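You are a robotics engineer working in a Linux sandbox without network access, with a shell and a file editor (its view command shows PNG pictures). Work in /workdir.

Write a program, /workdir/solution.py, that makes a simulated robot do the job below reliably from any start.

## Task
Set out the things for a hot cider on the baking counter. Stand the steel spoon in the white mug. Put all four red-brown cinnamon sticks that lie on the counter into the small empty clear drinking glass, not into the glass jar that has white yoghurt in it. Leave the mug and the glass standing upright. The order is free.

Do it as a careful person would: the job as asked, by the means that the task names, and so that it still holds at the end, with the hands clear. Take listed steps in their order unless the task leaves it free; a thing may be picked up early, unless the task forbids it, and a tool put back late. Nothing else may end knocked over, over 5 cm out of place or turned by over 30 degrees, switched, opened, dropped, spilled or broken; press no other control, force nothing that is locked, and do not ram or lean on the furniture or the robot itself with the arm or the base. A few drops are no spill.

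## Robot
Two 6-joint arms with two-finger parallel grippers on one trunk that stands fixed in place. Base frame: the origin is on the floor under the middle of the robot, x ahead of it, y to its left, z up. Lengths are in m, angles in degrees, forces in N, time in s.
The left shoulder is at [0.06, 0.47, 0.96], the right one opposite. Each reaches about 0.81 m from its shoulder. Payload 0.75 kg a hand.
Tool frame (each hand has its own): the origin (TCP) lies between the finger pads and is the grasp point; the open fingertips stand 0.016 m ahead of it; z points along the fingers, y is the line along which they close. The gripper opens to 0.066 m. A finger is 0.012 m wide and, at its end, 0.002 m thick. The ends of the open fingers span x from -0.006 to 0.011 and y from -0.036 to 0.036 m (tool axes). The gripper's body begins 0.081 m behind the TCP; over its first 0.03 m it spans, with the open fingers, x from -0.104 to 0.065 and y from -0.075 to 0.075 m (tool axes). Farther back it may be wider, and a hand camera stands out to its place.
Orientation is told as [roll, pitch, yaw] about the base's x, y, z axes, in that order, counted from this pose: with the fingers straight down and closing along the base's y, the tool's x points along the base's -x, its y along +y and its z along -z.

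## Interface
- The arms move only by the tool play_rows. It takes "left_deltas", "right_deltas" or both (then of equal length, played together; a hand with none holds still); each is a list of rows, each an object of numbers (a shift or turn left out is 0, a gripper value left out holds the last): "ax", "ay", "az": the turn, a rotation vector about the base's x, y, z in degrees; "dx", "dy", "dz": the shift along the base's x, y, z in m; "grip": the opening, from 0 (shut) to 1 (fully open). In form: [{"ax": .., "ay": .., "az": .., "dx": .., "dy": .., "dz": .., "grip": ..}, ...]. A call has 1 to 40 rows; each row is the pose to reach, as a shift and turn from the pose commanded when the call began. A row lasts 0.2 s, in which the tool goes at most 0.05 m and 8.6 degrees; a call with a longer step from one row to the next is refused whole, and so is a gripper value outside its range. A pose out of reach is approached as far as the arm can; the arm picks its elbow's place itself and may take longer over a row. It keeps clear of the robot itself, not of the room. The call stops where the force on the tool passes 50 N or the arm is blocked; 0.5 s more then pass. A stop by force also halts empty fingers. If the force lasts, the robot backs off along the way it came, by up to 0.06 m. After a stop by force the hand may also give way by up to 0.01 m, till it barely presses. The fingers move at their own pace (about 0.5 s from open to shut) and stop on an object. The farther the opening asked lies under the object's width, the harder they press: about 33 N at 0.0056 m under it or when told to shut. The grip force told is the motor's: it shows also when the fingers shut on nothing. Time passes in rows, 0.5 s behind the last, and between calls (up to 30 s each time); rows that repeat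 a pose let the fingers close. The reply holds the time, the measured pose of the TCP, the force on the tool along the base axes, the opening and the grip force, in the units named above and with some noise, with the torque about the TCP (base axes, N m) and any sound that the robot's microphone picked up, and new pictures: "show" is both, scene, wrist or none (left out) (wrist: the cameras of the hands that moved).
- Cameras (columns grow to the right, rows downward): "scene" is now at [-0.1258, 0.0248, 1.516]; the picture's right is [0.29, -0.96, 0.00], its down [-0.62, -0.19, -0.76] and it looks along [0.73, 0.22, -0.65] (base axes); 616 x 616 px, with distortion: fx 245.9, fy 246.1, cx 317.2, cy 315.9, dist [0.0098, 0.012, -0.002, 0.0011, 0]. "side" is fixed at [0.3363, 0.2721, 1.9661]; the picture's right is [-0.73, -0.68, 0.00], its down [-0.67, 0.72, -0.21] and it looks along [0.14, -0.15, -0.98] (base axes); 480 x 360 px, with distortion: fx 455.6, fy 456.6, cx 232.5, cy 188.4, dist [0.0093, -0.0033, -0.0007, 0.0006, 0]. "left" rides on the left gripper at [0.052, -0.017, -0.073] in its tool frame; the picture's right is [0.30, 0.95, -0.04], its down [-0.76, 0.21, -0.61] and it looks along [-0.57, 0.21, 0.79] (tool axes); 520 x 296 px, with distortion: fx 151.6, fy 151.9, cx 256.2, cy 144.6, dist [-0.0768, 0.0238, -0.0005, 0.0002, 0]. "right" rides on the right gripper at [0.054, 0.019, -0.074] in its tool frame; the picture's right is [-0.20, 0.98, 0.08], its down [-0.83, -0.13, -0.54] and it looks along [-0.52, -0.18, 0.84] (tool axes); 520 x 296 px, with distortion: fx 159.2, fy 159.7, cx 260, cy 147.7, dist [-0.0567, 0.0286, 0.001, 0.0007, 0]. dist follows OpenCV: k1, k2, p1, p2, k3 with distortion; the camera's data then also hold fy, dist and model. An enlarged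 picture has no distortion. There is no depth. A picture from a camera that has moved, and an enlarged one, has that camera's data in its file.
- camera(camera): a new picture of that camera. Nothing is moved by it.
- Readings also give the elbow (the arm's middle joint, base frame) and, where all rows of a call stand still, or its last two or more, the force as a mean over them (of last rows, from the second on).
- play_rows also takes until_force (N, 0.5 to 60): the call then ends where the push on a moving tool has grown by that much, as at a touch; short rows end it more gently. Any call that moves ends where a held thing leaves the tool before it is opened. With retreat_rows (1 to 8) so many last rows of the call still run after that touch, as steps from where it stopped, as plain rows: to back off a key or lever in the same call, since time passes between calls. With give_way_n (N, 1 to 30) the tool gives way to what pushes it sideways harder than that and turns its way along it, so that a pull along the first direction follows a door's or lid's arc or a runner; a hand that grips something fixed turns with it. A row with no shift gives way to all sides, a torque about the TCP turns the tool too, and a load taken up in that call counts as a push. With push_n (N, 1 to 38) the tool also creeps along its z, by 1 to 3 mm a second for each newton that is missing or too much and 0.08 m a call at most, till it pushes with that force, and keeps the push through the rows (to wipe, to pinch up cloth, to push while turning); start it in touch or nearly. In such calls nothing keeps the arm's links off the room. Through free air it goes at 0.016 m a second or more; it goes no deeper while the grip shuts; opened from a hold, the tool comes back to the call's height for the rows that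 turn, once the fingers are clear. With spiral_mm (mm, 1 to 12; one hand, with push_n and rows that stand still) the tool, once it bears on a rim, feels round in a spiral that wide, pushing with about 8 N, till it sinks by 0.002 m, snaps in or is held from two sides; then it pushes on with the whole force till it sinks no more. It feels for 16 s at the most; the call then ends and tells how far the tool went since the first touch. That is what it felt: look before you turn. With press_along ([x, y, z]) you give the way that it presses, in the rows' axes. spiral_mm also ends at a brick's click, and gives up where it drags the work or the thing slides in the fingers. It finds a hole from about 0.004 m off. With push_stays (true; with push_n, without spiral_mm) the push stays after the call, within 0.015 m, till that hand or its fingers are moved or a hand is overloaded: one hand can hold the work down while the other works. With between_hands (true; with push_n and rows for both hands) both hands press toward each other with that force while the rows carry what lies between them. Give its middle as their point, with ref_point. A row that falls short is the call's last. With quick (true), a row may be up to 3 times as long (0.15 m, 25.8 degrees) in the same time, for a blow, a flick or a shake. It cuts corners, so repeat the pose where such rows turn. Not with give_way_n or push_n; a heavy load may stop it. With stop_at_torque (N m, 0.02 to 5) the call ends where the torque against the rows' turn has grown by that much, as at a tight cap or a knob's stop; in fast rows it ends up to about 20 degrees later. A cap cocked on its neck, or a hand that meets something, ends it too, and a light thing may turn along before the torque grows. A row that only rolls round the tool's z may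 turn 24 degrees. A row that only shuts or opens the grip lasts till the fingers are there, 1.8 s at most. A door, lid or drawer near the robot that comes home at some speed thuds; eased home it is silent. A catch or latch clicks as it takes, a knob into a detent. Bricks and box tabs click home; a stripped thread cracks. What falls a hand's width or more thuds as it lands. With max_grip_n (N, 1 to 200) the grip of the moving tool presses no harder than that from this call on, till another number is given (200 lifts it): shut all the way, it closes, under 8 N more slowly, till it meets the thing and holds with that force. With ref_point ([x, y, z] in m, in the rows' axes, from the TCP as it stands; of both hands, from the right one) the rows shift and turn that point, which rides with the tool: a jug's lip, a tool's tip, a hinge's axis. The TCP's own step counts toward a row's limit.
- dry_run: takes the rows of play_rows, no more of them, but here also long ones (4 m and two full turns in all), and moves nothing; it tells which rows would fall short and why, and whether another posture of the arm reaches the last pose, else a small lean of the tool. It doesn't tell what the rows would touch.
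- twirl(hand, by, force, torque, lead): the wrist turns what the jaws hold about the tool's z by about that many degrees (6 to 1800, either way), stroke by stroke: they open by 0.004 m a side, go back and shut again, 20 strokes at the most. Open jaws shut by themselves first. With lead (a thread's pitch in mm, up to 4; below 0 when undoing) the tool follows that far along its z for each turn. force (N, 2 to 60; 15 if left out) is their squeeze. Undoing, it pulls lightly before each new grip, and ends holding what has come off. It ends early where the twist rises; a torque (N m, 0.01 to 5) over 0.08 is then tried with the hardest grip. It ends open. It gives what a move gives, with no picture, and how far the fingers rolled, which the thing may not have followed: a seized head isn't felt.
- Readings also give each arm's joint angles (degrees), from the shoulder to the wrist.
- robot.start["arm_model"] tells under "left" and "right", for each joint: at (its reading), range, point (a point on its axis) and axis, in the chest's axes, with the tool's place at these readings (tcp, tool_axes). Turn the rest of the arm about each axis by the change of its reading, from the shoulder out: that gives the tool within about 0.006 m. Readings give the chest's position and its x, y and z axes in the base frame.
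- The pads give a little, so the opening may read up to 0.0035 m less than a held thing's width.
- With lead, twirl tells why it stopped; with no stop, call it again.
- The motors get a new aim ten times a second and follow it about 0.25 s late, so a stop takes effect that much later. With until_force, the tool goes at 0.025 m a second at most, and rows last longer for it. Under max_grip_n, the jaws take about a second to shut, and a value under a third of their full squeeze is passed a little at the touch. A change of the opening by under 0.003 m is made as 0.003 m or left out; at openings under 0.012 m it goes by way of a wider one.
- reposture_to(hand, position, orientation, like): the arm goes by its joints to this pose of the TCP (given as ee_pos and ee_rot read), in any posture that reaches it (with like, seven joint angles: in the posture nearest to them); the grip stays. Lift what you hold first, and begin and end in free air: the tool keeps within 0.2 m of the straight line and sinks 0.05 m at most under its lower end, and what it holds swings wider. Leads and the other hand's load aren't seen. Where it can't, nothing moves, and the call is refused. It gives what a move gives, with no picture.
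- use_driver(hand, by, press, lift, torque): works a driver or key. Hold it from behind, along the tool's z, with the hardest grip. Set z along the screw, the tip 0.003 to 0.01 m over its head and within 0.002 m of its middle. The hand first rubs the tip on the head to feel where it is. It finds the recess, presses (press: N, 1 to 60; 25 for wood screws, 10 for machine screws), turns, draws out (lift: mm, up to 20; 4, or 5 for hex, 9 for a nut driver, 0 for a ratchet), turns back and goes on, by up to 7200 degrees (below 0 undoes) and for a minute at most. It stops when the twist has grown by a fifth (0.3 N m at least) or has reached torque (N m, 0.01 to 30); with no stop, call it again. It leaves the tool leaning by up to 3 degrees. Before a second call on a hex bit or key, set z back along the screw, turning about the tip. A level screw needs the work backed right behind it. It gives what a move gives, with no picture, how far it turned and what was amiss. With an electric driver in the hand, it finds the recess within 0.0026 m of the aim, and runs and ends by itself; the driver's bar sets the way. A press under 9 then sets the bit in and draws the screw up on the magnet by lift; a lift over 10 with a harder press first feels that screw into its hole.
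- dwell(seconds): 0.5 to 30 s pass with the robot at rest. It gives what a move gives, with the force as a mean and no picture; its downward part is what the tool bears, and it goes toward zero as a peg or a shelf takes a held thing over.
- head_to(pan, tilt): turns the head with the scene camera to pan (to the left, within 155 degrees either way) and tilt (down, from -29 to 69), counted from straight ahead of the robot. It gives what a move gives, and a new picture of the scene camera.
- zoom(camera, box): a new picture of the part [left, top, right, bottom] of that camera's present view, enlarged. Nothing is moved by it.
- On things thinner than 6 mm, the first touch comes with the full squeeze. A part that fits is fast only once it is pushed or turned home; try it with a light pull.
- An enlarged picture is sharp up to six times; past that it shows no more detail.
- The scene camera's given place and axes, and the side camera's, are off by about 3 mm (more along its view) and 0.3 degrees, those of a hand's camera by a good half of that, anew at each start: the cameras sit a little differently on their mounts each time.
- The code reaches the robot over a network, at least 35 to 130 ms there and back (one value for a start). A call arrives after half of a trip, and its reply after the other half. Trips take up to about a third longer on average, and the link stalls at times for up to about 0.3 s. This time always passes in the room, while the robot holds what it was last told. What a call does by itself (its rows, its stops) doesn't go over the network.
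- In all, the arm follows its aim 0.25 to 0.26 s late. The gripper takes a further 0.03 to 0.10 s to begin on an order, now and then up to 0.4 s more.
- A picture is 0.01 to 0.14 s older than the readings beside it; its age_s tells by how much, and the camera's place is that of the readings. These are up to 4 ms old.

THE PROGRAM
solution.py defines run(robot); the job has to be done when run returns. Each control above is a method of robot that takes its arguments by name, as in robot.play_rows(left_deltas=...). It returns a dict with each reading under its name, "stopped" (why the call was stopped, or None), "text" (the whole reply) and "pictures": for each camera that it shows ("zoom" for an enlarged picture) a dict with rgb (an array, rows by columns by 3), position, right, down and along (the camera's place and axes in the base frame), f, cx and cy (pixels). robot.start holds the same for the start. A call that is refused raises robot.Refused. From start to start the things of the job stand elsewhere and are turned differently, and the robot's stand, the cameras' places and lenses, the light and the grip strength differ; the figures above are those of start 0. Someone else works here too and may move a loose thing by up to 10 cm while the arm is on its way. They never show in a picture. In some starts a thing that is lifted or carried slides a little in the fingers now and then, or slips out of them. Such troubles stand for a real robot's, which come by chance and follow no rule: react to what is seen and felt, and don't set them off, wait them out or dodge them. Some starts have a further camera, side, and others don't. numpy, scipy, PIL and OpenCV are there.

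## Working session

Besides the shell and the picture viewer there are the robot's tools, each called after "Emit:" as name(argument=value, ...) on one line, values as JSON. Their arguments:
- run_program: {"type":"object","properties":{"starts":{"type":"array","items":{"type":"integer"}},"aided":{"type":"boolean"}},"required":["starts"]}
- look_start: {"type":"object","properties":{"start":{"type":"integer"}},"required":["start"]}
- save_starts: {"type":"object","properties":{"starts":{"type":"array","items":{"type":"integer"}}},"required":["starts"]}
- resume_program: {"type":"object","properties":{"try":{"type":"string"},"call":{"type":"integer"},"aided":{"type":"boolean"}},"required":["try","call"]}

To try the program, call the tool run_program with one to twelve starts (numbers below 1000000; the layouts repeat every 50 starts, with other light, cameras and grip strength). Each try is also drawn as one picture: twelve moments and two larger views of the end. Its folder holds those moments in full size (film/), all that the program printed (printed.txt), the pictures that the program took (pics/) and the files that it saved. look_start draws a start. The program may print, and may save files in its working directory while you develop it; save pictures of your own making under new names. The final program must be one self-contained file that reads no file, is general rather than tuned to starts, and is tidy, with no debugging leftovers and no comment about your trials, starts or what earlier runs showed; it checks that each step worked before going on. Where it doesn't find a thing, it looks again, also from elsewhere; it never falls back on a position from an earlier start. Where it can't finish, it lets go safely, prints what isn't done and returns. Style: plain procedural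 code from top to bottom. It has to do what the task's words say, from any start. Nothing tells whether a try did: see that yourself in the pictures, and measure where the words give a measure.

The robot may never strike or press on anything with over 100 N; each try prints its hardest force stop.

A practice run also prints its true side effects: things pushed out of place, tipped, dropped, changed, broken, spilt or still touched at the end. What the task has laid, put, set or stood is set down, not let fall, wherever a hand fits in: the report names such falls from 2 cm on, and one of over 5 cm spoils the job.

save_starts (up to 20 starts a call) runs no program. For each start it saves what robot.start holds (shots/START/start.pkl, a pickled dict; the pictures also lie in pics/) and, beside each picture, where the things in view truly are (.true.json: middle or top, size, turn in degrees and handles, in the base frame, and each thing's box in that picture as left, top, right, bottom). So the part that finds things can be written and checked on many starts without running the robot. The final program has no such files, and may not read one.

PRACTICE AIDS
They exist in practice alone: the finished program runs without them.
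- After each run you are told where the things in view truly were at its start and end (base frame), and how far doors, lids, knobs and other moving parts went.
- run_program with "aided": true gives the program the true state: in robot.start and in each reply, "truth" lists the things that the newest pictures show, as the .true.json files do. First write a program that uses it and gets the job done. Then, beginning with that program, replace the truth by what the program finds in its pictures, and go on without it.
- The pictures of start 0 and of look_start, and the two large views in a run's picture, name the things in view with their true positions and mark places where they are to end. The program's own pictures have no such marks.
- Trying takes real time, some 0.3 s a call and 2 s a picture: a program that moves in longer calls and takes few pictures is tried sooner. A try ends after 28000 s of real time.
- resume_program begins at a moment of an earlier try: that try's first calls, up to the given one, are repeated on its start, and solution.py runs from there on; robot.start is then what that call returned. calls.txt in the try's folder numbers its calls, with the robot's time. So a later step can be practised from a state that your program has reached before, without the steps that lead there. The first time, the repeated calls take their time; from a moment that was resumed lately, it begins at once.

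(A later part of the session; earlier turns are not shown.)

```bash
cd /workdir && cat src/30_arms* src/40_plan*
```

```text
# ---------------------------------------------------------------- the arms

HANDS = ("left", "right")
SHOULDERS = {"left": np.array([0.06, 0.47, 0.96]), "right": np.array([0.06, -0.47, 0.96])}
UPPER_ARM, UPPER_ARM_BEND, FOREARM = np.hypot(0.06, 0.3), np.degrees(np.arctan2(0.06, 0.3)), 0.3
WRIST_TO_TIP, TCP_TO_TIP, FULL_OPENING = 0.216, 0.016, 0.066
JOINT_LIMITS = np.array([[-150, -95, 26, -165, 14, -170], [150, 67, 170, 165, 123, 170]])
EASY_JOINTS = np.array([[-100, -70, 50, -120, 30, -158], [100, 55, 155, 120, 110, 158]])


def about(axis, angle):
    """Rotation matrices about the x (0), y (1) or z (2) axis."""
    a, b, angle = (axis + 1) % 3, (axis + 2) % 3, np.radians(angle)
    turn = np.zeros(np.shape(angle) + (3, 3))
    turn[..., axis, axis] = 1
    turn[..., a, a] = turn[..., b, b] = np.cos(angle)
    turn[..., b, a], turn[..., a, b] = np.sin(angle), -np.sin(angle)
    return turn


def tool_turn(bearing, tilt, roll):
    """Tool axes with the fingers raised by tilt from straight down toward a bearing; at roll 0 the camera is below."""
    return about(2, bearing) @ about(1, 180 - tilt) @ about(2, roll)


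def forward(hand, joints):
    """Fingertip, tool axes and elbow of the ideal arm."""
    waist, shoulder, elbow, twist, bend, roll = np.moveaxis(joints, -1, 0)
    elbow_place = SHOULDERS[hand] + UPPER_ARM * (about(2, waist) @ about(1, shoulder + UPPER_ARM_BEND))[..., 2]
    forearm = about(2, waist) @ about(1, shoulder + elbow)
    turn = forearm @ about(2, twist) @ about(1, bend) @ about(2, roll)
    return elbow_place + FOREARM * forearm[..., 2] + WRIST_TO_TIP * turn[..., 2], turn, elbow_place


def inverse(hand, tip, turn):
    """Joints of the ideal arm; a pose out of reach gives a stretched elbow, which is beyond JOINT_LIMITS."""
    wrist = tip - WRIST_TO_TIP * turn[..., 2] - SHOULDERS[hand]
    reach = length(wrist)
    fold = np.arccos(np.clip((reach ** 2 - UPPER_ARM ** 2 - FOREARM ** 2) / (2 * UPPER_ARM * FOREARM), -1, 1))
    lean = np.arccos(wrist[..., 2] / reach) - np.arctan2(FOREARM * np.sin(fold), UPPER_ARM + FOREARM * np.cos(fold))
    rest = np.swapaxes(about(2, heading(wrist)) @ about(1, np.degrees(lean + fold)), -1, -2) @ turn
    return np.stack([heading(wrist), np.degrees(lean) - UPPER_ARM_BEND, np.degrees(fold) + UPPER_ARM_BEND,
                     heading(rest[..., 2]), np.degrees(np.arccos(np.clip(rest[..., 2, 2], -1, 1))),
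                     heading(rest[..., 2, :] * [-1, 1, 1])], -1)


def strain(joints):
    """Cost of a posture: none well within the joints' ranges, infinite beyond them."""
    near = np.maximum((joints[..., None, :] - EASY_JOINTS) / (JOINT_LIMITS - EASY_JOINTS), 0).max(-2)
    return np.where(near.max(-1) > 1, np.inf, (near ** 2) @ [1, 1, 3, 1, 2, 1])


def motor_aim(hand, joints, ways):
    """What the soft joints must be told to come to rest at joints against gravity and friction."""
    tip, turn, elbow = forward(hand, joints + np.vstack([np.zeros(6), 0.01 * np.eye(6)]))
    energy = 9.81 * (elbow + 1.2 * (tip - WRIST_TO_TIP * turn[..., 2]) + 0.064 * turn[..., 2])[:, 2]
    torque = (energy[0] - energy[1:]) / np.radians(0.01)
    friction = [0.14, 0.51, 0.22, 0.12, 0.16, 0.13] + abs(torque) * [0, 0.09, 0.05, 0, 0, 0]
    return joints - torque * [0, 0.17, 0.14, 0.8, 0.5, 0] + ways * friction


# ---------------------------------------------------------------- where the hands truly are

# All places are told in a map that the scene camera draws on a plane at the nominal height FLOOR. What lies between
# that map and an arm's readings is unknown at first and is learned from the hand's camera and by touch.
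# The local errors are those that change with the arm's posture.
FLOOR = 0.9
DOUBTS = {"joints": [0.8, 0.25, 0.35, 2.6, 1.6, 2.9], "camera": [0.002, 0.0015, 0.003],
          "shift": [0.008, 0.006, 0.004], "turn": [0.2, 0.3, 0.4], "counter height": [0.012],
          "local joints": [0.12, 0.06, 0.08, 0.2, 0.3, 0.2], "local shift": [0.0008] * 3}
SIGMAS = np.concatenate(list(DOUBTS.values()))
PARTS = np.repeat(list(DOUBTS), [len(doubt) for doubt in DOUBTS.values()])
ERRORS = {hand: np.zeros(len(SIGMAS)) for hand in HANDS}
COVARIANCE = {hand: np.diag(SIGMAS ** 2) for hand in HANDS}
NOW = {}


def map_errors(errors):
    """The joints' offsets, and the shift, turn and scale about the scene camera that lead on to the map."""
    depth = NOW["eye"][2] - FLOOR
    return (errors[PARTS == "joints"] + errors[PARTS == "local joints"],
            errors[PARTS == "shift"] + errors[PARTS == "local shift"],
            Rot.from_rotvec(errors[PARTS == "turn"], degrees=True).as_matrix(),
            depth / (depth - errors[PARTS == "counter height"]))


def pose_of(hand, joints, more_errors=0):
    """Fingertips and tool axes in the map when the arm reads these joints."""
    offsets, shift, twist, scale = map_errors(ERRORS[hand] + more_errors)
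    tip, turn, _ = forward(hand, joints + offsets)
    return NOW["eye"] + scale * (tip + shift - NOW["eye"]) @ twist.T, twist @ turn


def joints_for(hand, tip, turn):
    """The joint readings that bring the fingertips to a pose in the map."""
    offsets, shift, twist, scale = map_errors(ERRORS[hand])
    return inverse(hand, NOW["eye"] + (tip - NOW["eye"]) @ twist / scale - shift, twist.T @ turn) - offsets


def read_pose(hand):
    turn = Rot.from_euler("xyz", NOW[hand + "_ee_rot"], degrees=True).as_matrix() @ tool_turn(0, 0, 0)
    return NOW[hand + "_ee_pos"] + TCP_TO_TIP * turn[:, 2], turn


def joints_now(hand):
    return inverse(hand, *read_pose(hand))


def pose_now(hand):
    return pose_of(hand, joints_now(hand))


def error_effects(hand, of_camera):
    """How each unknown shifts and turns the hand's present pose, or that of its camera."""
    (tip, turn), joints, columns = pose_now(hand), joints_now(hand), []
    for step in np.diag(SIGMAS) * 0.01:
        new_tip, new_turn = pose_of(hand, joints, step)
        columns.append(np.r_[new_tip - tip, Rot.from_matrix(new_turn @ turn.T).as_rotvec()] / step.sum())
    effects = np.array(columns).T
    effects[:3, PARTS == "camera"] = turn * of_camera
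    return effects


def forget(hand, parts=("local joints", "local shift")):
    kept = ~np.isin(PARTS, parts)
    ERRORS[hand] = ERRORS[hand] * kept
    COVARIANCE[hand] = COVARIANCE[hand] * np.outer(kept, kept) + np.diag(SIGMAS ** 2 * ~kept)


def learn(hand, effects, surprise, noise):
    """One step of a Kalman filter; a measurement that is too unlikely is left out."""
    covariance = COVARIANCE[hand]
    weight = np.linalg.inv(effects @ covariance @ effects.T + noise)
    if surprise @ weight @ surprise > 20 + 5 * len(surprise):
        return False
    gain = covariance @ effects.T @ weight
    ERRORS[hand], COVARIANCE[hand] = ERRORS[hand] + gain @ surprise, covariance - gain @ effects @ covariance
    return True


def moved(camera, pivot, change):
    """The camera shifted by change[:3] and turned by the rotation vector change[3:] about a pivot."""
    turn = Rot.from_rotvec(change[3:]).as_matrix()
    right, down, along = (turn @ axes(camera)).T
    position = pivot + change[:3] + turn @ (camera["position"] - pivot)
    return dict(camera, position=position, right=right, down=down, along=along)


def in_map(hand, camera):
    """A hand camera's picture with the camera put where it truly is."""
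    (read_tip, read_turn), (tip, turn) = read_pose(hand), pose_now(hand)
    shift = tip - read_tip + turn @ ERRORS[hand][PARTS == "camera"]
    return moved(camera, read_tip, np.r_[shift, Rot.from_matrix(turn @ read_turn.T).as_rotvec()])


def grain(light, mask):
    """The wood's pattern within a mask, freed of shading and contrast."""
    def mean(image, sigma):
        return blur(image * mask, sigma) / (blur(mask, sigma) + 1e-4)

    detail = mean(light, 1.1) - mean(light, 3.3)
    return detail / np.sqrt(mean(detail ** 2, 5.5) + 1e-4)


def coarse_pair(camera, scene, factor):
    """A hand camera's picture shrunk by a factor, and the map of the bare counter blurred to go with it."""
    small = dict(camera, f=camera["f"] / factor,
                 cx=(camera["cx"] + 0.5) / factor - 0.5, cy=(camera["cy"] + 0.5) / factor - 0.5,
                 rgb=cv2.resize(camera["rgb"], None, fx=1 / factor, fy=1 / factor, interpolation=cv2.INTER_AREA))
    view, bare = scene["view"], scene["view"]["bare"]
    add_layers(small, probe(view, "bare", ground(small, FLOOR)) > 0.5)
    small.update(wood=cv2.erode(small["wood"], np.ones((3, 3))) > 0, light=np.log(small["rgb"][..., 1] + np.float32(4)))
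    light = blur(np.log(view["rgb"][..., 1] + 4) * bare, 0.6 * factor) / (blur(bare, 0.6 * factor) + 1e-4)
    return small, dict(view, light=np.dstack([light, bare]))


def both_grains(camera, view):
    """The grain as the camera sees it and as the map foretells it, where both show wood."""
    places = ground(camera, FLOOR)
    foretold = warp(view["light"], project(view, places))
    mask = camera["wood"] & (foretold[..., 1] > 0.99)
    return grain(camera["light"], mask), grain(foretold[..., 0], mask), ndimage.binary_erosion(mask), places


def match_grain(small, view, pivot, change, stiffness):
    """Refines a change of the camera's pose till the grains agree. Returns their likeness, the change, its weight."""
    for _ in range(10):
        camera = moved(small, pivot, change)
        seen, foretold, mask, places = both_grains(camera, view)
        if mask.mean() < 0.03:
            return 0, change, stiffness
        down, right = (slope[mask] for slope in np.gradient((seen + foretold) / 2))
        x, y, depth = ((places[mask] - camera["position"]) @ axes(camera)).T
        pull = (points(right, down, -(right * x + down * y) / depth) * camera["f"] / depth[:, None]) @ axes(camera).T
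        effects = np.hstack([pull, np.cross(places[mask] - pivot - change[:3], pull)])
        misfit = (seen - foretold)[mask]
        weights = 0.28 / (1 + (misfit / 0.6) ** 2)
        weight = effects.T @ (effects * weights[:, None]) + stiffness
        change = change + 1.3 * np.linalg.solve(weight, effects.T @ (weights * misfit) - stiffness @ change)
    return np.corrcoef(seen[mask], foretold[mask])[0, 1], change, weight


def locate_hand(hand, picture, scene):
    """Learns where the hand is by matching the wood grain in its camera's picture with the map."""
    camera, pivot, effects = in_map(hand, picture), pose_now(hand)[0], error_effects(hand, True)
    doubt = 1.5 * effects @ COVARIANCE[hand] @ effects.T + np.diag(np.square([0.003] * 3 + [0.012] * 3))
    unsure = np.trace(doubt[3:, 3:]) > np.radians(3) ** 2
    small, view = coarse_pair(camera, scene, 4)
    guesses, likeness = RANDOM.multivariate_normal(np.zeros(6), doubt, 400 if unsure else 20), []
    for guess in guesses:
        seen, foretold, mask, _ = both_grains(moved(small, pivot, guess), view)
        likeness.append((seen * foretold)[mask].sum())
    stiffness = np.linalg.inv(2 * doubt)
    best = max((match_grain(small, view, pivot, guess, stiffness)
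                for guess in guesses[np.argsort(likeness)[-10 if unsure else -2:]]), key=lambda match: match[0])
    for factor in (2, 1):
        best = match_grain(*coarse_pair(camera, scene, factor), pivot, best[1], stiffness)
    noise = np.diag(np.square([0.0005] * 3 + [0.001] * 3)) + 10 * np.linalg.inv(best[2])
    return best[0] > 0.5 and learn(hand, effects, best[1], noise)


# ---------------------------------------------------------------- planning

# The hand as balls (place in tool axes from the fingertips, radius).
BODY = np.array([[x, y, -0.111, 0.017] for x in (-0.008, 0.014) for y in (-0.064, -0.032, 0, 0.032, 0.064)]
                + [[x, y, -0.066, 0.016] for x in (-0.017, 0.017) for y in (-0.025, 0.025)]
                + [[0.056, y, -0.099, 0.015] for y in (-0.018, 0.018)]
                + [[-0.085, 0, -0.134, 0.035], [-0.045, 0, -0.15, 0.02]]
                + [[0, 0, -0.146, 0.035], [0, 0, -0.18, 0.037], [0, 0, -0.216, 0.042]])
PAST_FINGERS = np.array([-0.052, 0, 0.088])  # From the hand's camera to the fingertips.
ROOM_CORNER, ROOM_CELL, ROOM_CELLS = np.array([0.15, -0.7, FLOOR]), 0.01, (80, 140, 50)
GRASP_TILTS = {"stick": (45, 38, 30), "spoon": (15, 5, 25, 35, 45, -5, -15)}
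VESSEL_OF = {"stick": "glass", "spoon": "mug"}
INNER_BOTTOM = 0.006
WORST_COST = 40


def finger_edges(gap):
    """Points along the outer edges of the fingers, which widen and thicken from their tips."""
    return np.array([[x * (0.006 + 0.41 * back) + 0.003 - 0.05 * back, y * (gap / 2 + 0.002 + 0.42 * back), -back]
                     for back in np.arange(0, 0.051, 0.005) for x in (-1, 1) for y in (-1, 1)])


def carried(local, tip, turn):
    """Where points that ride with the tool are, for each of its poses."""
    return tip[..., None, :] + local @ np.swapaxes(turn, -1, -2)


def spine(thing):
    """Points along a stick or the spoon, with its half width at each."""
    shares = np.linspace(-0.45, 0.45, 9)
    widths = np.where(shares > 0.2, 0.018, 0.007) if thing["kind"] == "spoon" else np.full(9, 0.006)
    return thing["centre"] + np.outer(shares * thing["length"], unit(thing["yaw"])), widths


def posts_of(things):
    """Things as upright cylinders: x, y, radius and top."""
    posts = [np.zeros((0, 4))]
    for thing in things:
        if "size" in thing:
            posts.append([[*thing["centre"][:2], thing["size"][0], FLOOR + thing["size"][1]]])
            posts += [[[x, y, 0.012, z + 0.008]] for x, y, z in thing.get("handle", [])]
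            if thing["kind"] == "mug" and not MISSING["spoon"]:
                posts.append([[*thing["centre"][:2], 1.4 * thing["size"][0], FLOOR + USUAL_SIZES["spoon"][0]]])
        else:
            places, widths = spine(thing)
            posts.append(np.column_stack([places[:, :2], widths, places[:, 2] + 0.011]))
    return np.vstack(posts)


def tightness(room, wanted):
    return 9 * np.maximum(1 - room / wanted, 0) ** 2


def room_from_clutter(scene, places):
    cells = np.moveaxis((places - ROOM_CORNER) / ROOM_CELL, -1, 0)
    return ndimage.map_coordinates(scene["room"], cells, order=1, mode="nearest")


def room_from_edge(scene, places):
    """How far places are behind the counter's front edge."""
    return probe(scene["view"], "behind", points(places[..., 0], places[..., 1], FLOOR))


def room_from_things(scene, places, skip=None):
    """Distance from places to the nearest of the job's things, but for the thing skip."""
    room = np.ones(places.shape[:-1])
    for x, y, radius, top in posts_of(thing for thing in things_of(scene) if thing is not skip):
        beside, above = np.hypot(places[..., 0] - x, places[..., 1] - y) - radius, places[..., 2] - top
        apart = np.where((beside > 0) & (above > 0), np.hypot(beside, above), np.maximum(beside, above))
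        room = np.minimum(room, apart)
    return room


def crowding(scene, balls, radii, wanted):
    """Cost of balls that come nearer than wanted to anything. The map of the clutter is rough and counts for less."""
    sure = (np.minimum(room_from_things(scene, balls), balls[..., 2] - FLOOR + 0.012) - radii).min(-1)
    rough = np.maximum(room_from_clutter(scene, balls) - radii, -0.02).min(-1)
    return tightness(sure, wanted) + tightness(sure, 0.012) + 0.5 * tightness(rough, wanted)


def arm_balls(hand, joints):
    """The gripper's body and the forearm as balls and their radii."""
    balls = carried(BODY[:, :3], *pose_of(hand, joints))
    forearm = balls[..., -1:, :] + (forward(hand, joints)[2][..., None, :] - balls[..., -1:, :]) * [[0.2], [0.4], [0.6]]
    return np.concatenate([balls, forearm], -2), np.r_[BODY[:, 3], [0.035] * 3]


def pose_cost(scene, hand, stages, turns):
    """Cost of going straight through stages, each of which holds a place of the fingertips for each of the turns."""
    joints = np.array([joints_for(hand, tips, turns) for tips in stages])
    cost = np.where(np.ptp(joints, axis=0).max(-1) < 60, strain(joints).max(0), np.inf)
    reached = np.isfinite(cost)
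    cost[reached] += crowding(scene, *arm_balls(hand, joints[:, reached]), 0.03).max(0)
    return cost


def opening_for(skew):
    return 0.028 + 0.0003 * abs(skew)


def grasp_poses(centres, yaws, grasps):
    """Tool poses for grasps: rows of tilt, skew against the thing's length, way back from its middle, and side lean."""
    tilt, skew, back, lean = np.moveaxis(grasps, -1, 0)
    height = np.sin(np.radians(tilt)) * np.where(tilt > 0, 0.009, -0.003)
    height = height + abs(np.sin(np.radians(lean))) * (opening_for(skew) / 2 + 0.002)
    tips = centres - unit(yaws) * back[..., None] + UP * height[..., None]
    return tips, about(2, yaws + skew) @ about(0, lean) @ tool_turn(0, tilt, 0)


def squared(grasp):
    """A grasp as it is once the closing fingers have turned the thing to lie flat between them."""
    return grasp * [1, 0, 1, 0]


def grasp_cost(scene, hand, thing, centres, yaws, grasps):
    """Cost of the hand's being at the counter with a thing that lies at these centres and points along these yaws."""
    tips, turns = grasp_poses(centres, yaws, grasps)
    cost = pose_cost(scene, hand, [tips, tips + 0.06 * UP], turns) + tightness(room_from_edge(scene, tips) + 0.01, 0.02)
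    cost += (grasps[..., 1] / 17) ** 2 + (grasps[..., 3] * opening_for(grasps[..., 1]) / 0.3) ** 2
    reached = np.isfinite(cost)
    fingers = carried(finger_edges(opening_for(0)), tips[reached], turns[reached])
    room = np.minimum(room_from_things(scene, fingers, thing), np.maximum(room_from_clutter(scene, fingers), 0))
    cost[reached] += 0.3 * tightness(room.min(-1), 0.006)
    return cost + 4 * thing["misses"] * RANDOM.random(cost.shape)  # After a miss, another grasp gets its chance.


def load_of(thing, grasp):
    """The held thing: its free end in tool axes from the fingertips, and the direction toward that end."""
    tip, turn = grasp_poses(np.zeros(3), 0, squared(grasp))
    return {"kind": thing["kind"], "length": thing["length"], "along": unit(0) @ turn,
            "end": (points(thing["length"] / 2, 0, 0.005) - tip) @ turn}


def load_points(load):
    """Points along the edges of the held thing, in tool axes."""
    backs = np.linspace(0, load["length"], 15)
    widths = np.full(15, 0.006)
    if load["kind"] == "spoon":
        widths = np.interp(backs / load["length"], [0, 0.07, 0.15, 0.23, 0.31], [0.006, 0.017, 0.02, 0.017, 0.006])
    face = np.cross(load["along"], [0, 1, 0])
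    return np.vstack([load["end"] - np.outer(backs, load["along"]) + np.outer(widths, [0, y, 0]) + 0.004 * x * face
                      for x in (-1, 1) for y in (-1, 1)])


def wall_room(vessel, places):
    """How far places, told from the middle of a vessel's foot, stay inside or above its wall."""
    radius, height = vessel["size"]
    out, above = length(places[..., :2]), places[..., 2] - height
    inner = radius * (0.92 + 0.17 * np.minimum(above, 0) / height if vessel["kind"] == "glass" else 0.88)
    return np.where(above > 0, np.hypot(np.maximum(np.maximum(inner - out, out - radius), 0), above), inner - out)


def rate_ends(vessel, load, turn, ends):
    """Cost of letting the load go with its free end at these places, told from the middle of the vessel's foot."""
    local = (np.vstack([finger_edges(0.012), load_points(load)]) - load["end"]) @ turn.T
    room = wall_room(vessel, ends[:, None] + local).min(-1)
    return tightness(room, 0.009) + ((ends[:, 2] - INNER_BOTTOM) / 0.026) ** 2 - 10 * room


def put_stages(vessel, load, turns, bearings, ends):
    """The fingertips' places to look into the vessel, to hold the load's end in its mouth, and to let go."""
    bottoms = vessel["centre"] - turns @ load["end"]
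    mouths = bottoms + UP * vessel["size"][1]
    peeks = mouths + 0.026 * UP
    if load["kind"] == "stick":
        sights = turns @ PAST_FINGERS
        short = np.maximum(0.05 - 0.09 * (sights * unit(bearings)).sum(-1) / np.minimum(sights[..., 2], -0.07), 0.04)
        peeks[..., :2] = (vessel["centre"] - short[..., None] * unit(bearings))[..., :2]
    return peeks, mouths, bottoms + ends


def plan_put(scene, hand, load):
    """The best way for a hand to stand its load in the vessel."""
    vessel, plans = scene[VESSEL_OF[load["kind"]]], []
    bearings = np.arange(-120, 121, 4)
    ends = combinations(np.arange(-0.024, 0.025, 0.002), [0], INNER_BOTTOM + np.arange(0.002, 0.04, 0.002))
    for tilt in range(10, 91, 5):
        along = tool_turn(0, tilt, 180) @ load["along"]
        lean = np.degrees(np.arctan2(along[0], -along[2]))
        if abs(lean) < 27:
            rates, turns = rate_ends(vessel, load, tool_turn(0, tilt, 180), ends), tool_turn(bearings, tilt, 180)
            stages = put_stages(vessel, load, turns, bearings, about(2, bearings) @ ends[rates.argmin()])
            costs = pose_cost(scene, hand, stages, turns) + rates.min() + (lean / 25) ** 2 + (bearings / 150) ** 2
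            best = costs.argmin()
            plans.append({"cost": costs[best], "turn": turns[best], "bearing": bearings[best], "peek": stages[0][best]})
    return min(plans, key=lambda plan: plan["cost"], default={"cost": np.inf})


def plan_spots(vessel, load, plan, cameras):
    """Where the fingertips may let go, the best first: clear of the wall and of the sticks that the cameras see."""
    across = np.arange(-0.024, 0.025, 0.002)
    ends = combinations(across, across, INNER_BOTTOM + np.arange(0.002, 0.04, 0.003))
    ends = ends[wall_room(vessel, ends) > 0.007]
    cost = rate_ends(vessel, load, plan["turn"], ends)
    if load["kind"] == "stick":
        shaft = ends[:, None] * [1, 1, 0] + np.outer(np.linspace(0.012, vessel["size"][1], 20), UP)
        room = np.max([room_from_sticks(camera, camera["glass"] + shaft) for camera in cameras], 0)
        held = shaft[..., 2] > ends[:, 2:] - 0.004
        cost += (tightness(room, 0.014) * (0.6 + held * (shaft[..., 2] / 0.035) ** 2)).max(-1)
        cost -= 120 * np.minimum(abs(ends @ unit(plan["bearing"] + 90)), 0.009)
    spots = []
    for _ in range(3):
        spots.append(vessel["centre"] + ends[cost.argmin()] - plan["turn"] @ load["end"])
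        cost += 3 * tightness(length((ends - ends[cost.argmin()])[:, :2]), 0.015)
    return spots


def end_grasps(scene, hand, thing):
    """The grasps with which a hand can stand the thing in its vessel, and what that will cost."""
    kind, half = thing["kind"], thing["length"] / 2
    back = half - 0.013 if kind == "stick" else scene["mug"]["size"][1] + 0.012 - half
    grasps = combinations(GRASP_TILTS[kind], [0], [back], [0])
    if (hand, kind) not in scene:
        scene[hand, kind] = np.array([plan_put(scene, hand, load_of(thing, grasp))["cost"] for grasp in grasps])
    return grasps, scene[hand, kind] + ((grasps[:, 0] - grasps[0, 0]) / 15) ** 2


def direct_plans(scene, thing, centres, yaws, skews):
    """Cost, hand, yaw and grasp of the best one-handed way into the vessel from each of these places."""
    ends, costs, choices = (0, 180) if thing["kind"] == "stick" else (0,), [], []
    for hand in HANDS:
        grasps, put_costs = end_grasps(scene, hand, thing)
        index, skew, end = combinations(np.arange(len(grasps)), skews, ends).T
        grasps = grasps[index] + np.outer(skew, [0, 1, 0, 0])
        costs.append(grasp_cost(scene, hand, thing, centres[:, None], yaws[:, None] + end, grasps) + put_costs[index])
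        choices += [(hand, *choice) for choice in zip(end, grasps)]
    return [(row.min(), *choices[row.argmin()]) for row in np.hstack(costs)]


def plan_direct(scene, thing):
    skews = (0, -12, 12, -24, 24) if thing["kind"] == "stick" else (0, -10, 10)
    cost, hand, end, grasp = direct_plans(scene, thing, thing["centre"][None], np.array([thing["yaw"]]), skews)[0]
    return {"cost": cost, "thing": thing, "hand": hand, "end": end, "grasp": grasp}


def free_places(scene, thing):
    """Centres and yaws at which the thing could lie on the bare counter between the arms."""
    x, y, yaws = combinations(np.arange(0.3, 0.6, 0.03), np.arange(-0.36, 0.37, 0.04), np.arange(0, 360, 15)).T
    steps = np.linspace(-0.5, 0.5, 7)[:, None] * thing["length"]
    places = points(x, y, FLOOR + 0.005)[:, None] + unit(yaws)[:, None] * steps
    room = np.minimum(room_from_things(scene, places, thing), room_from_clutter(scene, places))
    room = np.minimum(room, room_from_edge(scene, places) - 0.005).min(-1)
    free = room > min(0.035, room.max() - 0.01)
    return points(x, y, FLOOR)[free], yaws[free]


def relay_grasps(kind, end, tilt):
    """The grasps that will do to lay a thing down elsewhere. The spoon is taken near its point of balance."""
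    if kind == "stick":
        return combinations([tilt], np.arange(-36, 37, 12), (0, -0.02, 0.02), np.arange(-21, 22, 7))
    return combinations([tilt], (0, -10, 10), [0.015 if end else -0.015], [0])


def plan_relay(scene, thing):
    """The best way to lay a thing down elsewhere, so that it can then be taken as the vessel needs it."""
    centres, yaws = free_places(scene, thing)
    onward = np.array([plan[0] for plan in direct_plans(scene, thing, centres, yaws, (0,))])
    handy = np.argsort(onward)[:400]
    centres, yaws, onward = centres[handy], yaws[handy], onward[handy] + 2 * length(centres[handy] - thing["centre"])
    best = {"cost": np.inf}
    for hand in HANDS:
        for end, tilt in combinations((0, 180), (0, -13, 13, -26, 26, -42, 42)):
            grasps = relay_grasps(thing["kind"], end, tilt)
            taking = grasp_cost(scene, hand, thing, thing["centre"], thing["yaw"] + end, grasps)
            taking += 3 + 30 * abs(grasps[:, 2]) + (tilt / (90 if thing["kind"] == "stick" else 25)) ** 2
            if taking.min() < best["cost"]:
                grasp = grasps[taking.argmin()]
                cost = taking.min() + onward + grasp_cost(scene, hand, thing, centres, yaws + end, squared(grasp))
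                if cost.min() < best["cost"]:
                    best = {"cost": cost.min(), "thing": thing, "hand": hand, "end": end, "grasp": grasp,
                            "lay": grasp_poses(centres[cost.argmin()], yaws[cost.argmin()] + end, squared(grasp))}
    return best


def plan_next(scene, things):
    """Which of these things is the easiest to take, and how."""
    plans = [plan_direct(scene, thing) for thing in things]
    if all(plan["cost"] > 4 for plan in plans):
        plans += [plan_relay(scene, thing) for thing in things]
    return min(plans, key=lambda plan: plan["cost"], default={"cost": np.inf})


def plan_lay(scene, plan):
    """The pose in which the hand lays down what it has taken, at a free place near where it was."""
    thing, grasp = plan["thing"], squared(plan["grasp"])
    centres, yaws = free_places(scene, thing)
    centres, yaws = np.vstack([thing["centre"], centres]), np.r_[thing["yaw"] + plan["end"] + plan["grasp"][1], yaws]
    cost = grasp_cost(scene, plan["hand"], thing, centres, yaws, grasp) + 2 * length(centres - thing["centre"])
    cost += tightness(length(centres - scene[VESSEL_OF[thing["kind"]]]["centre"]), 0.25 + thing["length"] / 2)
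    return grasp_poses(centres[cost.argmin()], yaws[cost.argmin()], grasp)


def plan_lift(scene, hand, load, tip, turn):
    """Where to lift a load to: away from the counter's edge if there is room, since it might slip."""
    tips = tip + points(np.arange(0, 0.07, 0.02), 0, 0.06)
    held = carried(load_points(load), tips, turn)
    cost = pose_cost(scene, hand, [tips], turn) + crowding(scene, held, 0, 0.04) + 2 * length(tips - tip)
    return tips[(cost + 25 * np.maximum(0.05 - room_from_edge(scene, held).min(-1), 0)).argmin()]


def plan_route(scene, hand, goal, load=None):
    """Postures from the present one to a goal, arching up and toward the shoulder as far as is needed."""
    ends = np.array([joints_now(hand), goal])
    share = np.linspace(0, 1, 25)[:, None]
    arch, share = np.minimum(np.minimum(share, 1 - share) / 0.2, 1), np.clip(1.25 * share - 0.125, 0, 1)
    tips, turns, _ = forward(hand, ends * [0, 1, 1, 1, 1, 1])
    wrists = tips - WRIST_TO_TIP * turns[..., 2]
    detours = combinations([0, 0.05, -0.05, -0.11, -0.18], [0], [0, 0.03, 0.06, 0.1, 0.15, 0.22])
    wrists = wrists[0] + share * (wrists[1] - wrists[0]) + arch * detours[:, None]
    routes = np.tile(ends[0] + share * (ends[1] - ends[0]), (len(detours), 1, 1))
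    routes[..., 1:3] = inverse(hand, wrists + WRIST_TO_TIP * UP, np.eye(3))[..., 1:3]
    routes[..., 1:3] += np.maximum(min(40, *ends[:, 2]) - routes[..., 2:3], 0) * [-0.5, 1]
    raised = (routes[0, :, 1:3] - routes[..., 1:3]).sum(-1) * np.cos(np.radians(routes[..., 3]))
    routes[..., 4] = np.clip(routes[..., 4] + raised, min(30, *ends[:, 4]), max(118, *ends[:, 4]))
    between = routes[:, 2:-2]
    low = finger_edges(0.03)[::5] if load is None else np.vstack([finger_edges(0.01)[::5], load_points(load)[::7]])
    low = carried(low, *pose_of(hand, between))
    cost = crowding(scene, *arm_balls(hand, between), 0.05) + crowding(scene, low, 0, 0.05)
    cost += np.minimum(strain(between), 10) / 5
    if load is not None:  # What slips out should land on the counter, and not from high up.
        cost += 3 * np.clip(1 - room_from_edge(scene, low).mean(-1) / 0.07, 0, 1) + 3 * low[..., 2].mean(-1)
    return routes[(cost.mean(1) + 0.3 * cost.max(1) + 4 * length(detours)).argmin(), 1:]
```

```bash
cd /workdir && cat src/50_survey* src/60_move*
```

```text
# ---------------------------------------------------------------- the scene

def things_of(scene):
    return [scene["glass"], scene["mug"], *scene["stick"], *scene["spoon"]]


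def mark_clutter(view, scene):
    """Adds a layer to a top view that tells where the counter is hidden by something other than the job's things."""
    hidden = np.uint8((view["bare"] == 0) & (scene["view"]["behind"] > 0))
    for x, y, radius, top in posts_of(things_of(scene)):
        shell = np.vstack([points(x, y, z) + (radius + 0.005) * unit(np.arange(0, 360, 20)) for z in (FLOOR, top)])
        cv2.fillConvexPoly(hidden, cv2.convexHull(np.int32(project(view, shell))), 0)
    labels, _ = ndimage.label(hidden)
    hidden[(np.bincount(labels.ravel()) < 700)[labels]] = 0
    hidden = cv2.morphologyEx(cv2.morphologyEx(hidden, cv2.MORPH_CLOSE, disc(45)), cv2.MORPH_OPEN, disc(21))
    view["clear"] = 1 - np.float32(hidden)


def map_room(scene):
    """For each cell of the room over the counter, its distance from the clutter."""
    mark_clutter(scene["view"], scene)
    cells = ROOM_CORNER + ROOM_CELL * np.moveaxis(np.indices(ROOM_CELLS), 0, -1)
    hidden = in_parts(lambda part: probe(scene["view"], "clear", part) < 0.5, cells, 10)
    solid = np.logical_and.accumulate(hidden, -1) & (cells[..., 2] < FLOOR + 0.27)
    solid[[0, -1]] = solid[:, [0, -1]] = False
    return ROOM_CELL * (ndimage.distance_transform_edt(~solid) - 0.5)


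def call(control, **arguments):
    """Calls one of the robot's controls and keeps its readings."""
    reply = control(**arguments)
    NOW.update(reply)
    return reply


def turn_head(robot, pan):
    NOW["scene camera"] = pinhole(call(robot.head_to, pan=pan, tilt=45)["pictures"]["scene"])
    NOW["eye"] = NOW["scene camera"]["position"]
    for hand in HANDS:
        forget(hand, ("shift", "turn"))


def hand_picture(robot, scene, hand, afresh=False):
    """A hand camera's picture in the map. It corrects where the hand is thought to be, afresh even from scratch."""
    picture = pinhole(call(robot.camera, camera=hand)["pictures"][hand])
    if not locate_hand(hand, picture, scene) and afresh:
        known = ERRORS[hand], COVARIANCE[hand]
        forget(hand, PARTS)
        if not locate_hand(hand, picture, scene):
            ERRORS[hand], COVARIANCE[hand] = known
    return in_map(hand, picture)


def zoom_at(robot, place, half, name="scene", camera=None):
    """An enlarged picture that takes in half a width to either side of a place; camera is that camera's whole view."""
    camera = camera or NOW["scene camera"]
    size = np.array(camera["rgb"].shape[1::-1])
    reach = size / size[1] * half * camera["f"] / ((place - camera["position"]) @ camera["along"])
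    box = np.clip(np.clip(project(camera, place), 0, size) + [-reach, reach], 0, size)
    return pinhole(call(robot.zoom, camera=name, box=[int(side) for side in box.ravel()])["pictures"]["zoom"])


def hand_zoom(robot, scene, hand, place, half):
    return in_map(hand, zoom_at(robot, place, half, hand, hand_picture(robot, scene, hand)))


def place_behind(vessel, distance):
    """A place on the counter that a vessel hides from the scene camera."""
    return vessel["centre"] + distance * unit(heading(vessel["centre"] - NOW["eye"]))


def look_at_vessel(robot, vessel, size):
    """Finds a vessel more exactly in a close picture."""
    kind, camera = vessel["kind"], zoom_at(robot, vessel["centre"] + 0.05 * UP, 0.11)
    view = add_layers(top_view([camera], place_behind(vessel, 0.06), (320, 320)), True)
    found = dict(find_vessel(view, kind, length(ground(view, FLOOR) - vessel["centre"]) < 0.02, size), picture=camera)
    if kind == "mug":
        return dict(found, handle=find_handle(view, found))
    return measure_glass(camera, found) if size is None else found


def map_counter(robot, earlier):
    """Draws the map from the scene camera's pictures and finds the things of the job in it."""
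    tiles = [zoom_at(robot, points(0.5, y, FLOOR), 0.28) for y in (0.45, 0, -0.45)]
    view = top_view(tiles, points(0.55, 0, FLOOR), (800, 1400))
    x, y, _ = np.moveaxis(ground(view, FLOOR), -1, 0)
    add_layers(view, (x > 0.4) & (x < 0.7))
    view["behind"] = find_front(view)
    view["bare"] = np.float32(bare_counter(view, view["behind"]))
    allowed, scene = (view["behind"] > -0.02) & (x < 0.82) & (abs(y) < 0.62), {"view": view}
    for kind in ("glass", "mug"):
        size = earlier[kind]["size"] if earlier else None
        scene[kind] = look_at_vessel(robot, find_vessel(view, kind, allowed, size), size)
    for kind in ("stick", "spoon"):
        scene[kind] = find_flat(view, kind, allowed & ~silhouette(view, scene["glass"]))
    scene["room"] = map_room(scene)
    return scene


def certainty(vessel, earlier):
    """A vessel's score, raised if it stands where it stood before."""
    has_stayed = bool(earlier) and length(vessel["centre"] - earlier[vessel["kind"]]["centre"]) < 0.01
    return vessel["score"] + 0.14 * has_stayed


def survey(robot, scene):
    """Maps the scene anew, from other places of the head too if a vessel is unclear. Empties it if that stays so."""
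    earlier = {kind: scene[kind] for kind in ("glass", "mug") if scene}
    scene.clear()
    for least, next_pan in ((0.54, 25), (0.54, -25), (0.54, 0), (0.44, 0)):
        scene.update(map_counter(robot, earlier))
        if min(certainty(scene["glass"], earlier), certainty(scene["mug"], earlier)) > least:
            for hand in HANDS:
                forget(hand)
                hand_picture(robot, scene, hand, afresh=True)
            return
        scene.clear()
        turn_head(robot, next_pan)
    print("The glass or the mug is not to be seen standing on the counter.")


# ---------------------------------------------------------------- moving

# Per hand: the posture that it is held at, the ways in which its joints last turned, and the motors' aim.
HELD_AT = {}


def poses_between(hand, start, aims, pace):
    """Poses of the TCP that lead through these motor aims in steps that the arm accepts."""
    poses = [forward(hand, start)[:2]]
    for aim in aims:
        for count in range(1, 200):
            tips, turns, _ = forward(hand, np.linspace(start, aim, count + 1))
            swing = np.degrees(Rot.from_matrix(turns[1:] @ np.swapaxes(turns[:-1], 1, 2)).magnitude()).max()
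            if length(np.diff(tips, axis=0)).max() < pace and max(swing, abs(aim - start).max() / count) < 8:
                break
        poses += zip(tips[1:], turns[1:])
        start = aim
    return [(tip - TCP_TO_TIP * turn[:, 2], turn) for tip, turn in poses]


def hold_at(hand, joints, ways):
    HELD_AT[hand] = joints, ways, motor_aim(hand, joints, ways)


def play(robot, hand, postures, opening=None, pace=0.04, pressing=False, slack=False, **options):
    """Moves an arm through postures. Returns whether it got through without a stop."""
    (joints, ways, start), aims = HELD_AT[hand], []
    for posture in postures:
        ways = np.zeros(6) if slack else np.clip(ways + (posture - joints) / 0.1, -1, 1)
        joints = posture
        aims.append(motor_aim(hand, joints, ways))
    poses = poses_between(hand, start, aims, pace)
    grip = {} if opening is None else {"grip": float(np.clip(opening / FULL_OPENING, 0, 1))}
    for first in range(0, len(poses) - 1, 40):
        origin, attitude = poses[first]
        steps = [np.r_[place - origin, Rot.from_matrix(turn @ attitude.T).as_rotvec(degrees=True)]
                 for place, turn in poses[first + 1:first + 41]]
        rows = [dict(zip(("dx", "dy", "dz", "ax", "ay", "az"), step.tolist()), **grip) for step in steps]
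        if call(robot.play_rows, **{hand + "_deltas": rows}, **options)["stopped"]:
            HELD_AT[hand] = joints_now(hand), ways, joints_now(hand)
            return False
    hold_at(hand, joints if pressing else joints_now(hand), ways)
    return True


def straight(robot, hand, tip, turn, **options):
    """Moves the fingertips along a straight line."""
    start, attitude = pose_of(hand, HELD_AT[hand][0])
    shares = np.linspace(0, 1, 2 + int(length(tip - start) / 0.015))[1:, None]
    turns = Rot.from_rotvec(shares * Rot.from_matrix(turn @ attitude.T).as_rotvec()).as_matrix() @ attitude
    return play(robot, hand, joints_for(hand, start + shares * (tip - start), turns), **options)


def settle(robot, hand, tip, turn, **options):
    """Goes straight to a pose and corrects till the fingertips are there."""
    for wanted in (0.0018, 0.002, 0.003, 0.006):
        if not straight(robot, hand, tip, turn, **options):
            return False
        if length((pose_now(hand)[0] - tip) * [1, 1, 0.5]) < wanted:
            return True
    return False


def travel(robot, scene, hand, tip, turn, load=None, **options):
    forget(hand)
    return play(robot, hand, plan_route(scene, hand, joints_for(hand, tip, turn), load), **options)


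def ease(robot, hand):
    """Stops pressing, while the joints' friction keeps the hand where it is."""
    return play(robot, hand, [joints_now(hand)], slack=True)


def set_fingers(robot, hand, opening, **options):
    return play(robot, hand, [HELD_AT[hand][0]] * 3, opening, pressing=True, **options)


def rest_pose(hand):
    return SHOULDERS[hand] + [0.2, 0, 0.25], tool_turn(0, 10, 0)


def go_to_rest(robot, scene, hand):
    """Takes the empty hand out of the scene camera's way and opens it."""
    for _ in range(3):
        if travel(robot, scene, hand, *rest_pose(hand)):
            break
        tip, turn = pose_now(hand)
        straight(robot, hand, tip + 0.03 * (UP - turn[:, 2]), turn)
    set_fingers(robot, hand, FULL_OPENING)
```

```bash
cd /workdir && cat src/70_job* src/90_debug* mk.sh
```

```text
# ---------------------------------------------------------------- the job

def holds(hand):
    return 0.0012 < NOW[hand + "_finger_gap"] < 0.017 and NOW[hand + "_grasp_force"] > 3


def touch_down(robot, hand, tip, turn):
    """Lowers the fingertips till the counter holds them up, and learns its height from that."""
    for depth in (0.005, 0.009, 0.013, 0.017):
        if not straight(robot, hand, tip - depth * UP, turn, pace=0.012, pressing=True):
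            return False
        above = pose_now(hand)[0][2] - tip[2]
        if above + depth > 0.0035:
            learn(hand, error_effects(hand, False)[2:3], np.array([-above]), 0.001 ** 2)
            return above < 0.009
    return False


def pinch(robot, hand, kind):
    """Shuts the fingers: hard on the spoon, gently on a brittle stick, for which they must not drag on the counter."""
    if kind == "spoon":
        set_fingers(robot, hand, 0, max_grip_n=200)
        return
    set_fingers(robot, hand, 0.018, max_grip_n=10)
    ease(robot, hand)
    for _ in range(3):
        set_fingers(robot, hand, 0, max_grip_n=10)
        if NOW[hand + "_finger_gap"] < 0.013:
            return
        tip, turn = pose_now(hand)
        straight(robot, hand, tip + 0.0005 * UP, turn, pressing=True)


def take(robot, scene, plan, load):
    """Picks a thing up. Returns whether the hand holds it."""
    hand, thing, grasp = plan["hand"], plan["thing"], plan["grasp"]
    tip, turn = grasp_poses(thing["centre"], thing["yaw"] + plan["end"], grasp)
    if not travel(robot, scene, hand, tip + 0.06 * UP, turn, opening=opening_for(grasp[1])):
        return False
    for height in (0.04, 0.015):
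        seen = refind_flat(hand_picture(robot, scene, hand), thing)
        if not seen and not thing["misses"]:
            return False
        seen = seen or thing  # The scene camera has found it at this place twice.
        tip, turn = grasp_poses(seen["centre"], seen["yaw"] + plan["end"], grasp)
        if not settle(robot, hand, tip + height * UP, turn):
            return False
    if touch_down(robot, hand, tip, turn):
        pinch(robot, hand, thing["kind"])
    if not holds(hand):
        set_fingers(robot, hand, opening_for(grasp[1]))
    straight(robot, hand, tip + 0.02 * UP, turn, pace=0.02)
    straight(robot, hand, plan_lift(scene, hand, load, tip, turn), turn, pace=0.02)
    return holds(hand)


def let_go(robot, hand, tip, turn):
    """Sets the load on the counter right below it, opens the fingers and lifts them off."""
    if settle(robot, hand, tip + 0.015 * UP, turn) and touch_down(robot, hand, tip, turn):
        ease(robot, hand)
    set_fingers(robot, hand, opening_for(0))
    straight(robot, hand, pose_now(hand)[0] + 0.06 * UP, turn)


def lay(robot, scene, hand, load, tip, turn):
    """Carries the load to a place on the counter and lays it flat there."""
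    for _ in range(3):
        if not holds(hand) or travel(robot, scene, hand, tip + 0.05 * UP, turn, load):
            break
    if holds(hand):
        hand_picture(robot, scene, hand)
        let_go(robot, hand, tip, turn)


def look_into_glass(robot, scene, hand):
    """A close picture of the glass from the hand, with the glass's place in it, or None if it isn't there."""
    glass = scene["glass"]
    close = hand_zoom(robot, scene, hand, glass["centre"] + UP * glass["size"][1], 0.07)
    seen = refind_glass(close, glass)
    least = 0.25 if length(seen["centre"] - glass["centre"]) < 0.004 else 0.4
    return dict(add_layers(close, True), glass=seen["centre"]) if seen["score"] > least else None


def look_from_above(robot, scene, hand, turn):
    """Holds the empty hand's camera over the glass, to see where there is room for a further stick."""
    glass, ahead = scene["glass"], turn @ PAST_FINGERS * [1, 1, 0]
    tip = glass["centre"] + ahead / max(length(ahead) / 0.025, 1) + UP * (glass["size"][1] + 0.035)
    straight(robot, hand, tip, turn, opening=FULL_OPENING)
    set_fingers(robot, hand, FULL_OPENING)
    return look_into_glass(robot, scene, hand)


def seems_moved(robot, scene, hand, vessel):
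    """A look at the vessel under the hand. It is left out where a survey has proved it wrong before."""
    top = vessel["centre"] + UP * vessel["size"][1]
    if length(top - NOW.get("doubted", 0)) < 0.005:
        return False
    if vessel["kind"] == "mug":
        has_moved = mug_has_moved(zoom_at(robot, top, 0.14), vessel)
    else:
        has_moved = glass_has_moved(hand_zoom(robot, scene, hand, top, 0.07), vessel)
    if has_moved:
        NOW["doubted"] = top
    return has_moved


def release(robot, scene, hand, vessel, turn):
    """Lets the load go in its vessel and draws the fingers away."""
    tip = pose_now(hand)[0]
    if vessel["kind"] == "glass":
        set_fingers(robot, hand, NOW[hand + "_finger_gap"] + 0.006)
        straight(robot, hand, points(*tip[:2], FLOOR + vessel["size"][1] + 0.035), turn, pace=0.02)
        NOW["from above"] = look_from_above(robot, scene, hand, turn)
    else:
        set_fingers(robot, hand, 0.03)
        straight(robot, hand, tip - 0.05 * turn[:, 2] + 0.02 * UP, turn, pace=0.02)


def lower(robot, scene, hand, vessel, mouth, turn, spots):
    """Lowers the load through the middle of the vessel's mouth to the first spot that lets it down far enough."""
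    if not settle(robot, hand, mouth + 0.018 * UP, turn) or seems_moved(robot, scene, hand, vessel):
        return False
    if not holds(hand) or not straight(robot, hand, mouth - 0.006 * UP, turn, pace=0.01):
        return False
    for tip in spots:
        start = points(*tip[:2], mouth[2] - 0.011)
        if not settle(robot, hand, start, turn, pace=0.01) or seems_moved(robot, scene, hand, vessel):
            return False
        if straight(robot, hand, tip, turn, pace=0.01, pressing=True) and length(pose_now(hand)[0] - tip) < 0.012:
            return not seems_moved(robot, scene, hand, vessel)
        straight(robot, hand, start, turn, pace=0.02)
    return False


def put(robot, scene, hand, load):
    """Stands the load in its vessel. Returns whether it was let go there."""
    plan, vessel, cameras = plan_put(scene, hand, load), scene[VESSEL_OF[load["kind"]]], []
    if plan["cost"] > WORST_COST or not travel(robot, scene, hand, plan["peek"], plan["turn"], load):
        return False
    if vessel["kind"] == "glass":
        close, above = look_into_glass(robot, scene, hand), NOW.pop("from above", None)
        if not close:
            return False
        cameras = [dict(scene["view"], glass=vessel["centre"]), close]
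        if above and length(above["glass"] - close["glass"]) < 0.008:
            cameras.append(above)
        vessel = dict(vessel, centre=close["glass"])
    else:
        hand_picture(robot, scene, hand)
    turn, spots = plan["turn"], plan_spots(vessel, load, plan, cameras)
    mouth = vessel["centre"] + UP * vessel["size"][1] - turn @ load["end"]
    if lower(robot, scene, hand, vessel, mouth, turn, spots):
        release(robot, scene, hand, vessel, turn)
        return True
    straight(robot, hand, points(*pose_now(hand)[0][:2], mouth[2] + 0.03), turn, pace=0.02)
    return False


def deliver(robot, scene, plan):
    """Brings a thing into its vessel, or else to a place on the counter. Returns whether it was put in the vessel."""
    hand, load = plan["hand"], load_of(plan["thing"], plan["grasp"])
    try:
        is_put = take(robot, scene, plan, load) and "lay" not in plan and put(robot, scene, hand, load)
    except robot.Refused as refusal:
        print("A step was refused:", refusal)
        is_put = False
    if holds(hand):
        lay(robot, scene, hand, load, *(plan.get("lay") or plan_lay(scene, plan)))
    go_to_rest(robot, scene, hand)
    return is_put


def look_around(robot, scene, kind):
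    """Looks for sticks or the spoon from above with the hands' cameras, first of all behind the vessels."""
    places = [place_behind(scene[name], 0.07) for name in ("glass", "mug")]
    places += [points(0.45, y, FLOOR) for y in (0, -0.3, 0.3)]
    bearings, tilts, heights = combinations(np.arange(-90, 91, 10), (25, 35, 45, 55), (0.17, 0.21)).T
    turns = tool_turn(bearings, tilts, 180)
    for place in places:
        tips = place + np.outer(heights, UP) - 0.003 * (tilts[:, None] - 35) * unit(bearings)
        tight = crowding(scene, tips[:, None], 0.035, 0.03)
        costs = {hand: pose_cost(scene, hand, [tips], turns) + tight for hand in HANDS}
        hand = min(HANDS, key=lambda name: costs[name].min())
        best = costs[hand].argmin()
        if costs[hand][best] < WORST_COST / 2:
            travel(robot, scene, hand, tips[best], turns[best])
            view = add_layers(top_view([hand_zoom(robot, scene, hand, place, 0.16)], place, (440, 440)), True)
            go_to_rest(robot, scene, hand)
            view.update(bare=view["wood"], behind=probe(scene["view"], "behind", ground(view, FLOOR)))
            found = find_flat(view, kind, (view["behind"] > 0) & ~silhouette(view, scene["glass"]))
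            if found:
                return found
    return []


def put_away(robot, scene, kind):
    """Puts the things of one kind into their vessel and checks each in a new survey."""
    vessel, tried = VESSEL_OF[kind], []
    while scene and len(tried) < 16:
        if MISSING[kind] and not scene[kind]:
            survey(robot, scene)
            if not scene:
                return
            scene[kind] = scene[kind] or look_around(robot, scene, kind)
        for thing in scene[kind]:
            thing["misses"] = sum(length(thing["centre"] - place) < 0.006 for place in tried)
        plan = plan_next(scene, scene[kind])
        if plan["cost"] > WORST_COST:
            return
        tried.append(plan["thing"]["centre"])
        vessel_before, count_before = scene[vessel], len(scene[kind])
        is_put = deliver(robot, scene, plan)
        survey(robot, scene)
        if scene and (is_put or len(scene[kind]) < count_before) and content_has_changed(vessel_before, scene[vessel]):
            MISSING[kind] = max(MISSING[kind] - 1, 0)
            scene[kind] = believable(scene[kind])


def run(robot):
    NOW.clear()
    NOW.update(robot.start)
    MISSING.update(stick=4, spoon=1)
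    turn_head(robot, 0)
    for hand in HANDS:
        forget(hand, PARTS)
        hold_at(hand, joints_now(hand), np.zeros(6))
        play(robot, hand, [joints_for(hand, *rest_pose(hand))])
    scene = {}
    survey(robot, scene)
    put_away(robot, scene, "stick")
    put_away(robot, scene, "spoon")
    if scene and scene["stick"]:
        put_away(robot, scene, "stick")
    left = {kind: max(MISSING[kind], len(scene.get(kind, []))) for kind in MISSING}
    if left["stick"]:
        print(f"Not done: {left['stick']} of the cinnamon sticks not seen to be in the glass.")
    if left["spoon"]:
        print("Not done: the spoon not seen to be in the mug.")


# ---- DEBUG WRAPPER (development only)
import pickle, traceback, time
_LOG, _TXT, _STACK = [], [], []
def _fmt(x):
    if isinstance(x, dict): return '{' + ' '.join('%s=%s' % (k, _fmt(v)) for k, v in x.items() if k in ('kind', 'centre', 'yaw', 'length', 'size', 'score', 'cost', 'hand', 'end', 'grasp', 'thing', 'bearing', 'tilt', 'tip', 'stick', 'spoon', 'glass', 'mug', 'along', 'lay')) + '}'
    if isinstance(x, (list, tuple)): return '[' + ' '.join(_fmt(v) for v in x) + ']'
    if isinstance(x, np.ndarray): return '(' + ','.join('%.4g' % round(v, 4) for v in x) + ')' if x.ndim == 1 and len(x) < 8 else '.'
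    if isinstance(x, float): return '%.4g' % round(x, 4)
    return str(x)
def _say(*a):
    _TXT.append('%d ' % (len(_LOG) - 1) + ' '.join(_fmt(x) for x in a))
def _lite(x):
    if isinstance(x, dict): return {k: _lite(v) for k, v in x.items()}
    if isinstance(x, (list, tuple)): return [_lite(v) for v in x]
    if isinstance(x, np.ndarray): return x if x.size < 2000 else None
    return x if isinstance(x, (int, float, str, bool, np.generic)) else None
def _trace(name, show=True):
    f = globals().get(name)
    if f is None: return
    def g(*a, **k):
        a0 = (None, _lite(a[1]) or None) if name == 'survey' else a
        _STACK.append(name); ent = _LOG[-1]; err = dict(ERRORS), dict(COVARIANCE)
        try: r = f(*a, **k)
        finally: _STACK.pop()
        if name == 'survey': r, a = a[1], a0
        if show and not any(s.startswith(('next_plan', 'plan_')) for s in _STACK):
            _say(name, r, *([a[2] * ([1000] * 3 + [57.3] * 3)[:len(a[2])]] if name == 'learn' else []))
            _LOG[-1].setdefault('trace', []).append((name, _lite(a), _lite(r), err))
        return r
    globals()[name] = g
def _store(b):
    with open('pics.bin', 'ab') as f: at = f.tell(); f.write(b.tobytes())
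    return at, len(b)
class _Robot:
    def __init__(s, r): s.r = r; s.start = r.start; s.Refused = r.Refused; s.note('start', {}, r.start)
    def note(s, name, k, r):
        d = dict(r); d['tag'] = '/'.join([x for x in _STACK[:2]] + [name + str(k.get('camera', ''))]); d['args'] = k; d['errors'] = dict(ERRORS); d['held'] = dict(HELD_AT)
        d['pictures'] = {c: dict(p, rgb=_store(cv2.imencode('.png', np.ascontiguousarray(p['rgb']))[1])) for c, p in r.get('pictures', {}).items()}
        _LOG.append(d)
        if r.get('stopped'): _say('STOPPED', d['tag'], r['stopped'])
        if 'sound' in r['text'] or 'hear' in r['text']: _say('SOUND', d['tag'], [l for l in r['text'].split('\n') if 'sound' in l or 'hear' in l])
    def __getattr__(s, name):
        def f(**k):
            r = getattr(s.r, name)(**k); s.note(name, k, r); return r
        return f
_run = run
def run(robot):
    for n in 'survey plan_next take lay put plan_put plan_spots plan_lay touch_down locate_hand learn refind_flat refind_glass look_into_glass mug_has_moved look_around content_has_changed turn_head seems_moved'.split(): _trace(n)
    for n in 'settle travel set_fingers straight look_at_vessel go_to_rest release'.split(): _trace(n, False)
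    try: _run(_Robot(robot))
    except Exception: _say(traceback.format_exc()); print(traceback.format_exc()[-600:])
    import resource; _say('RSS', resource.getrusage(0).ru_maxrss // 1000)
    pickle.dump(_LOG, open('log.pkl', 'wb')); open('trace.txt', 'w').write('\n'.join(_TXT) + '\n')
#!/bin/bash
cd /workdir; if [ "$1" = final ]; then cat src/[0-8]*.py > solution.py; else cat src/[0-9]*.py > solution.py; fi; python3 -c "import solution"; wc -l solution.py
```

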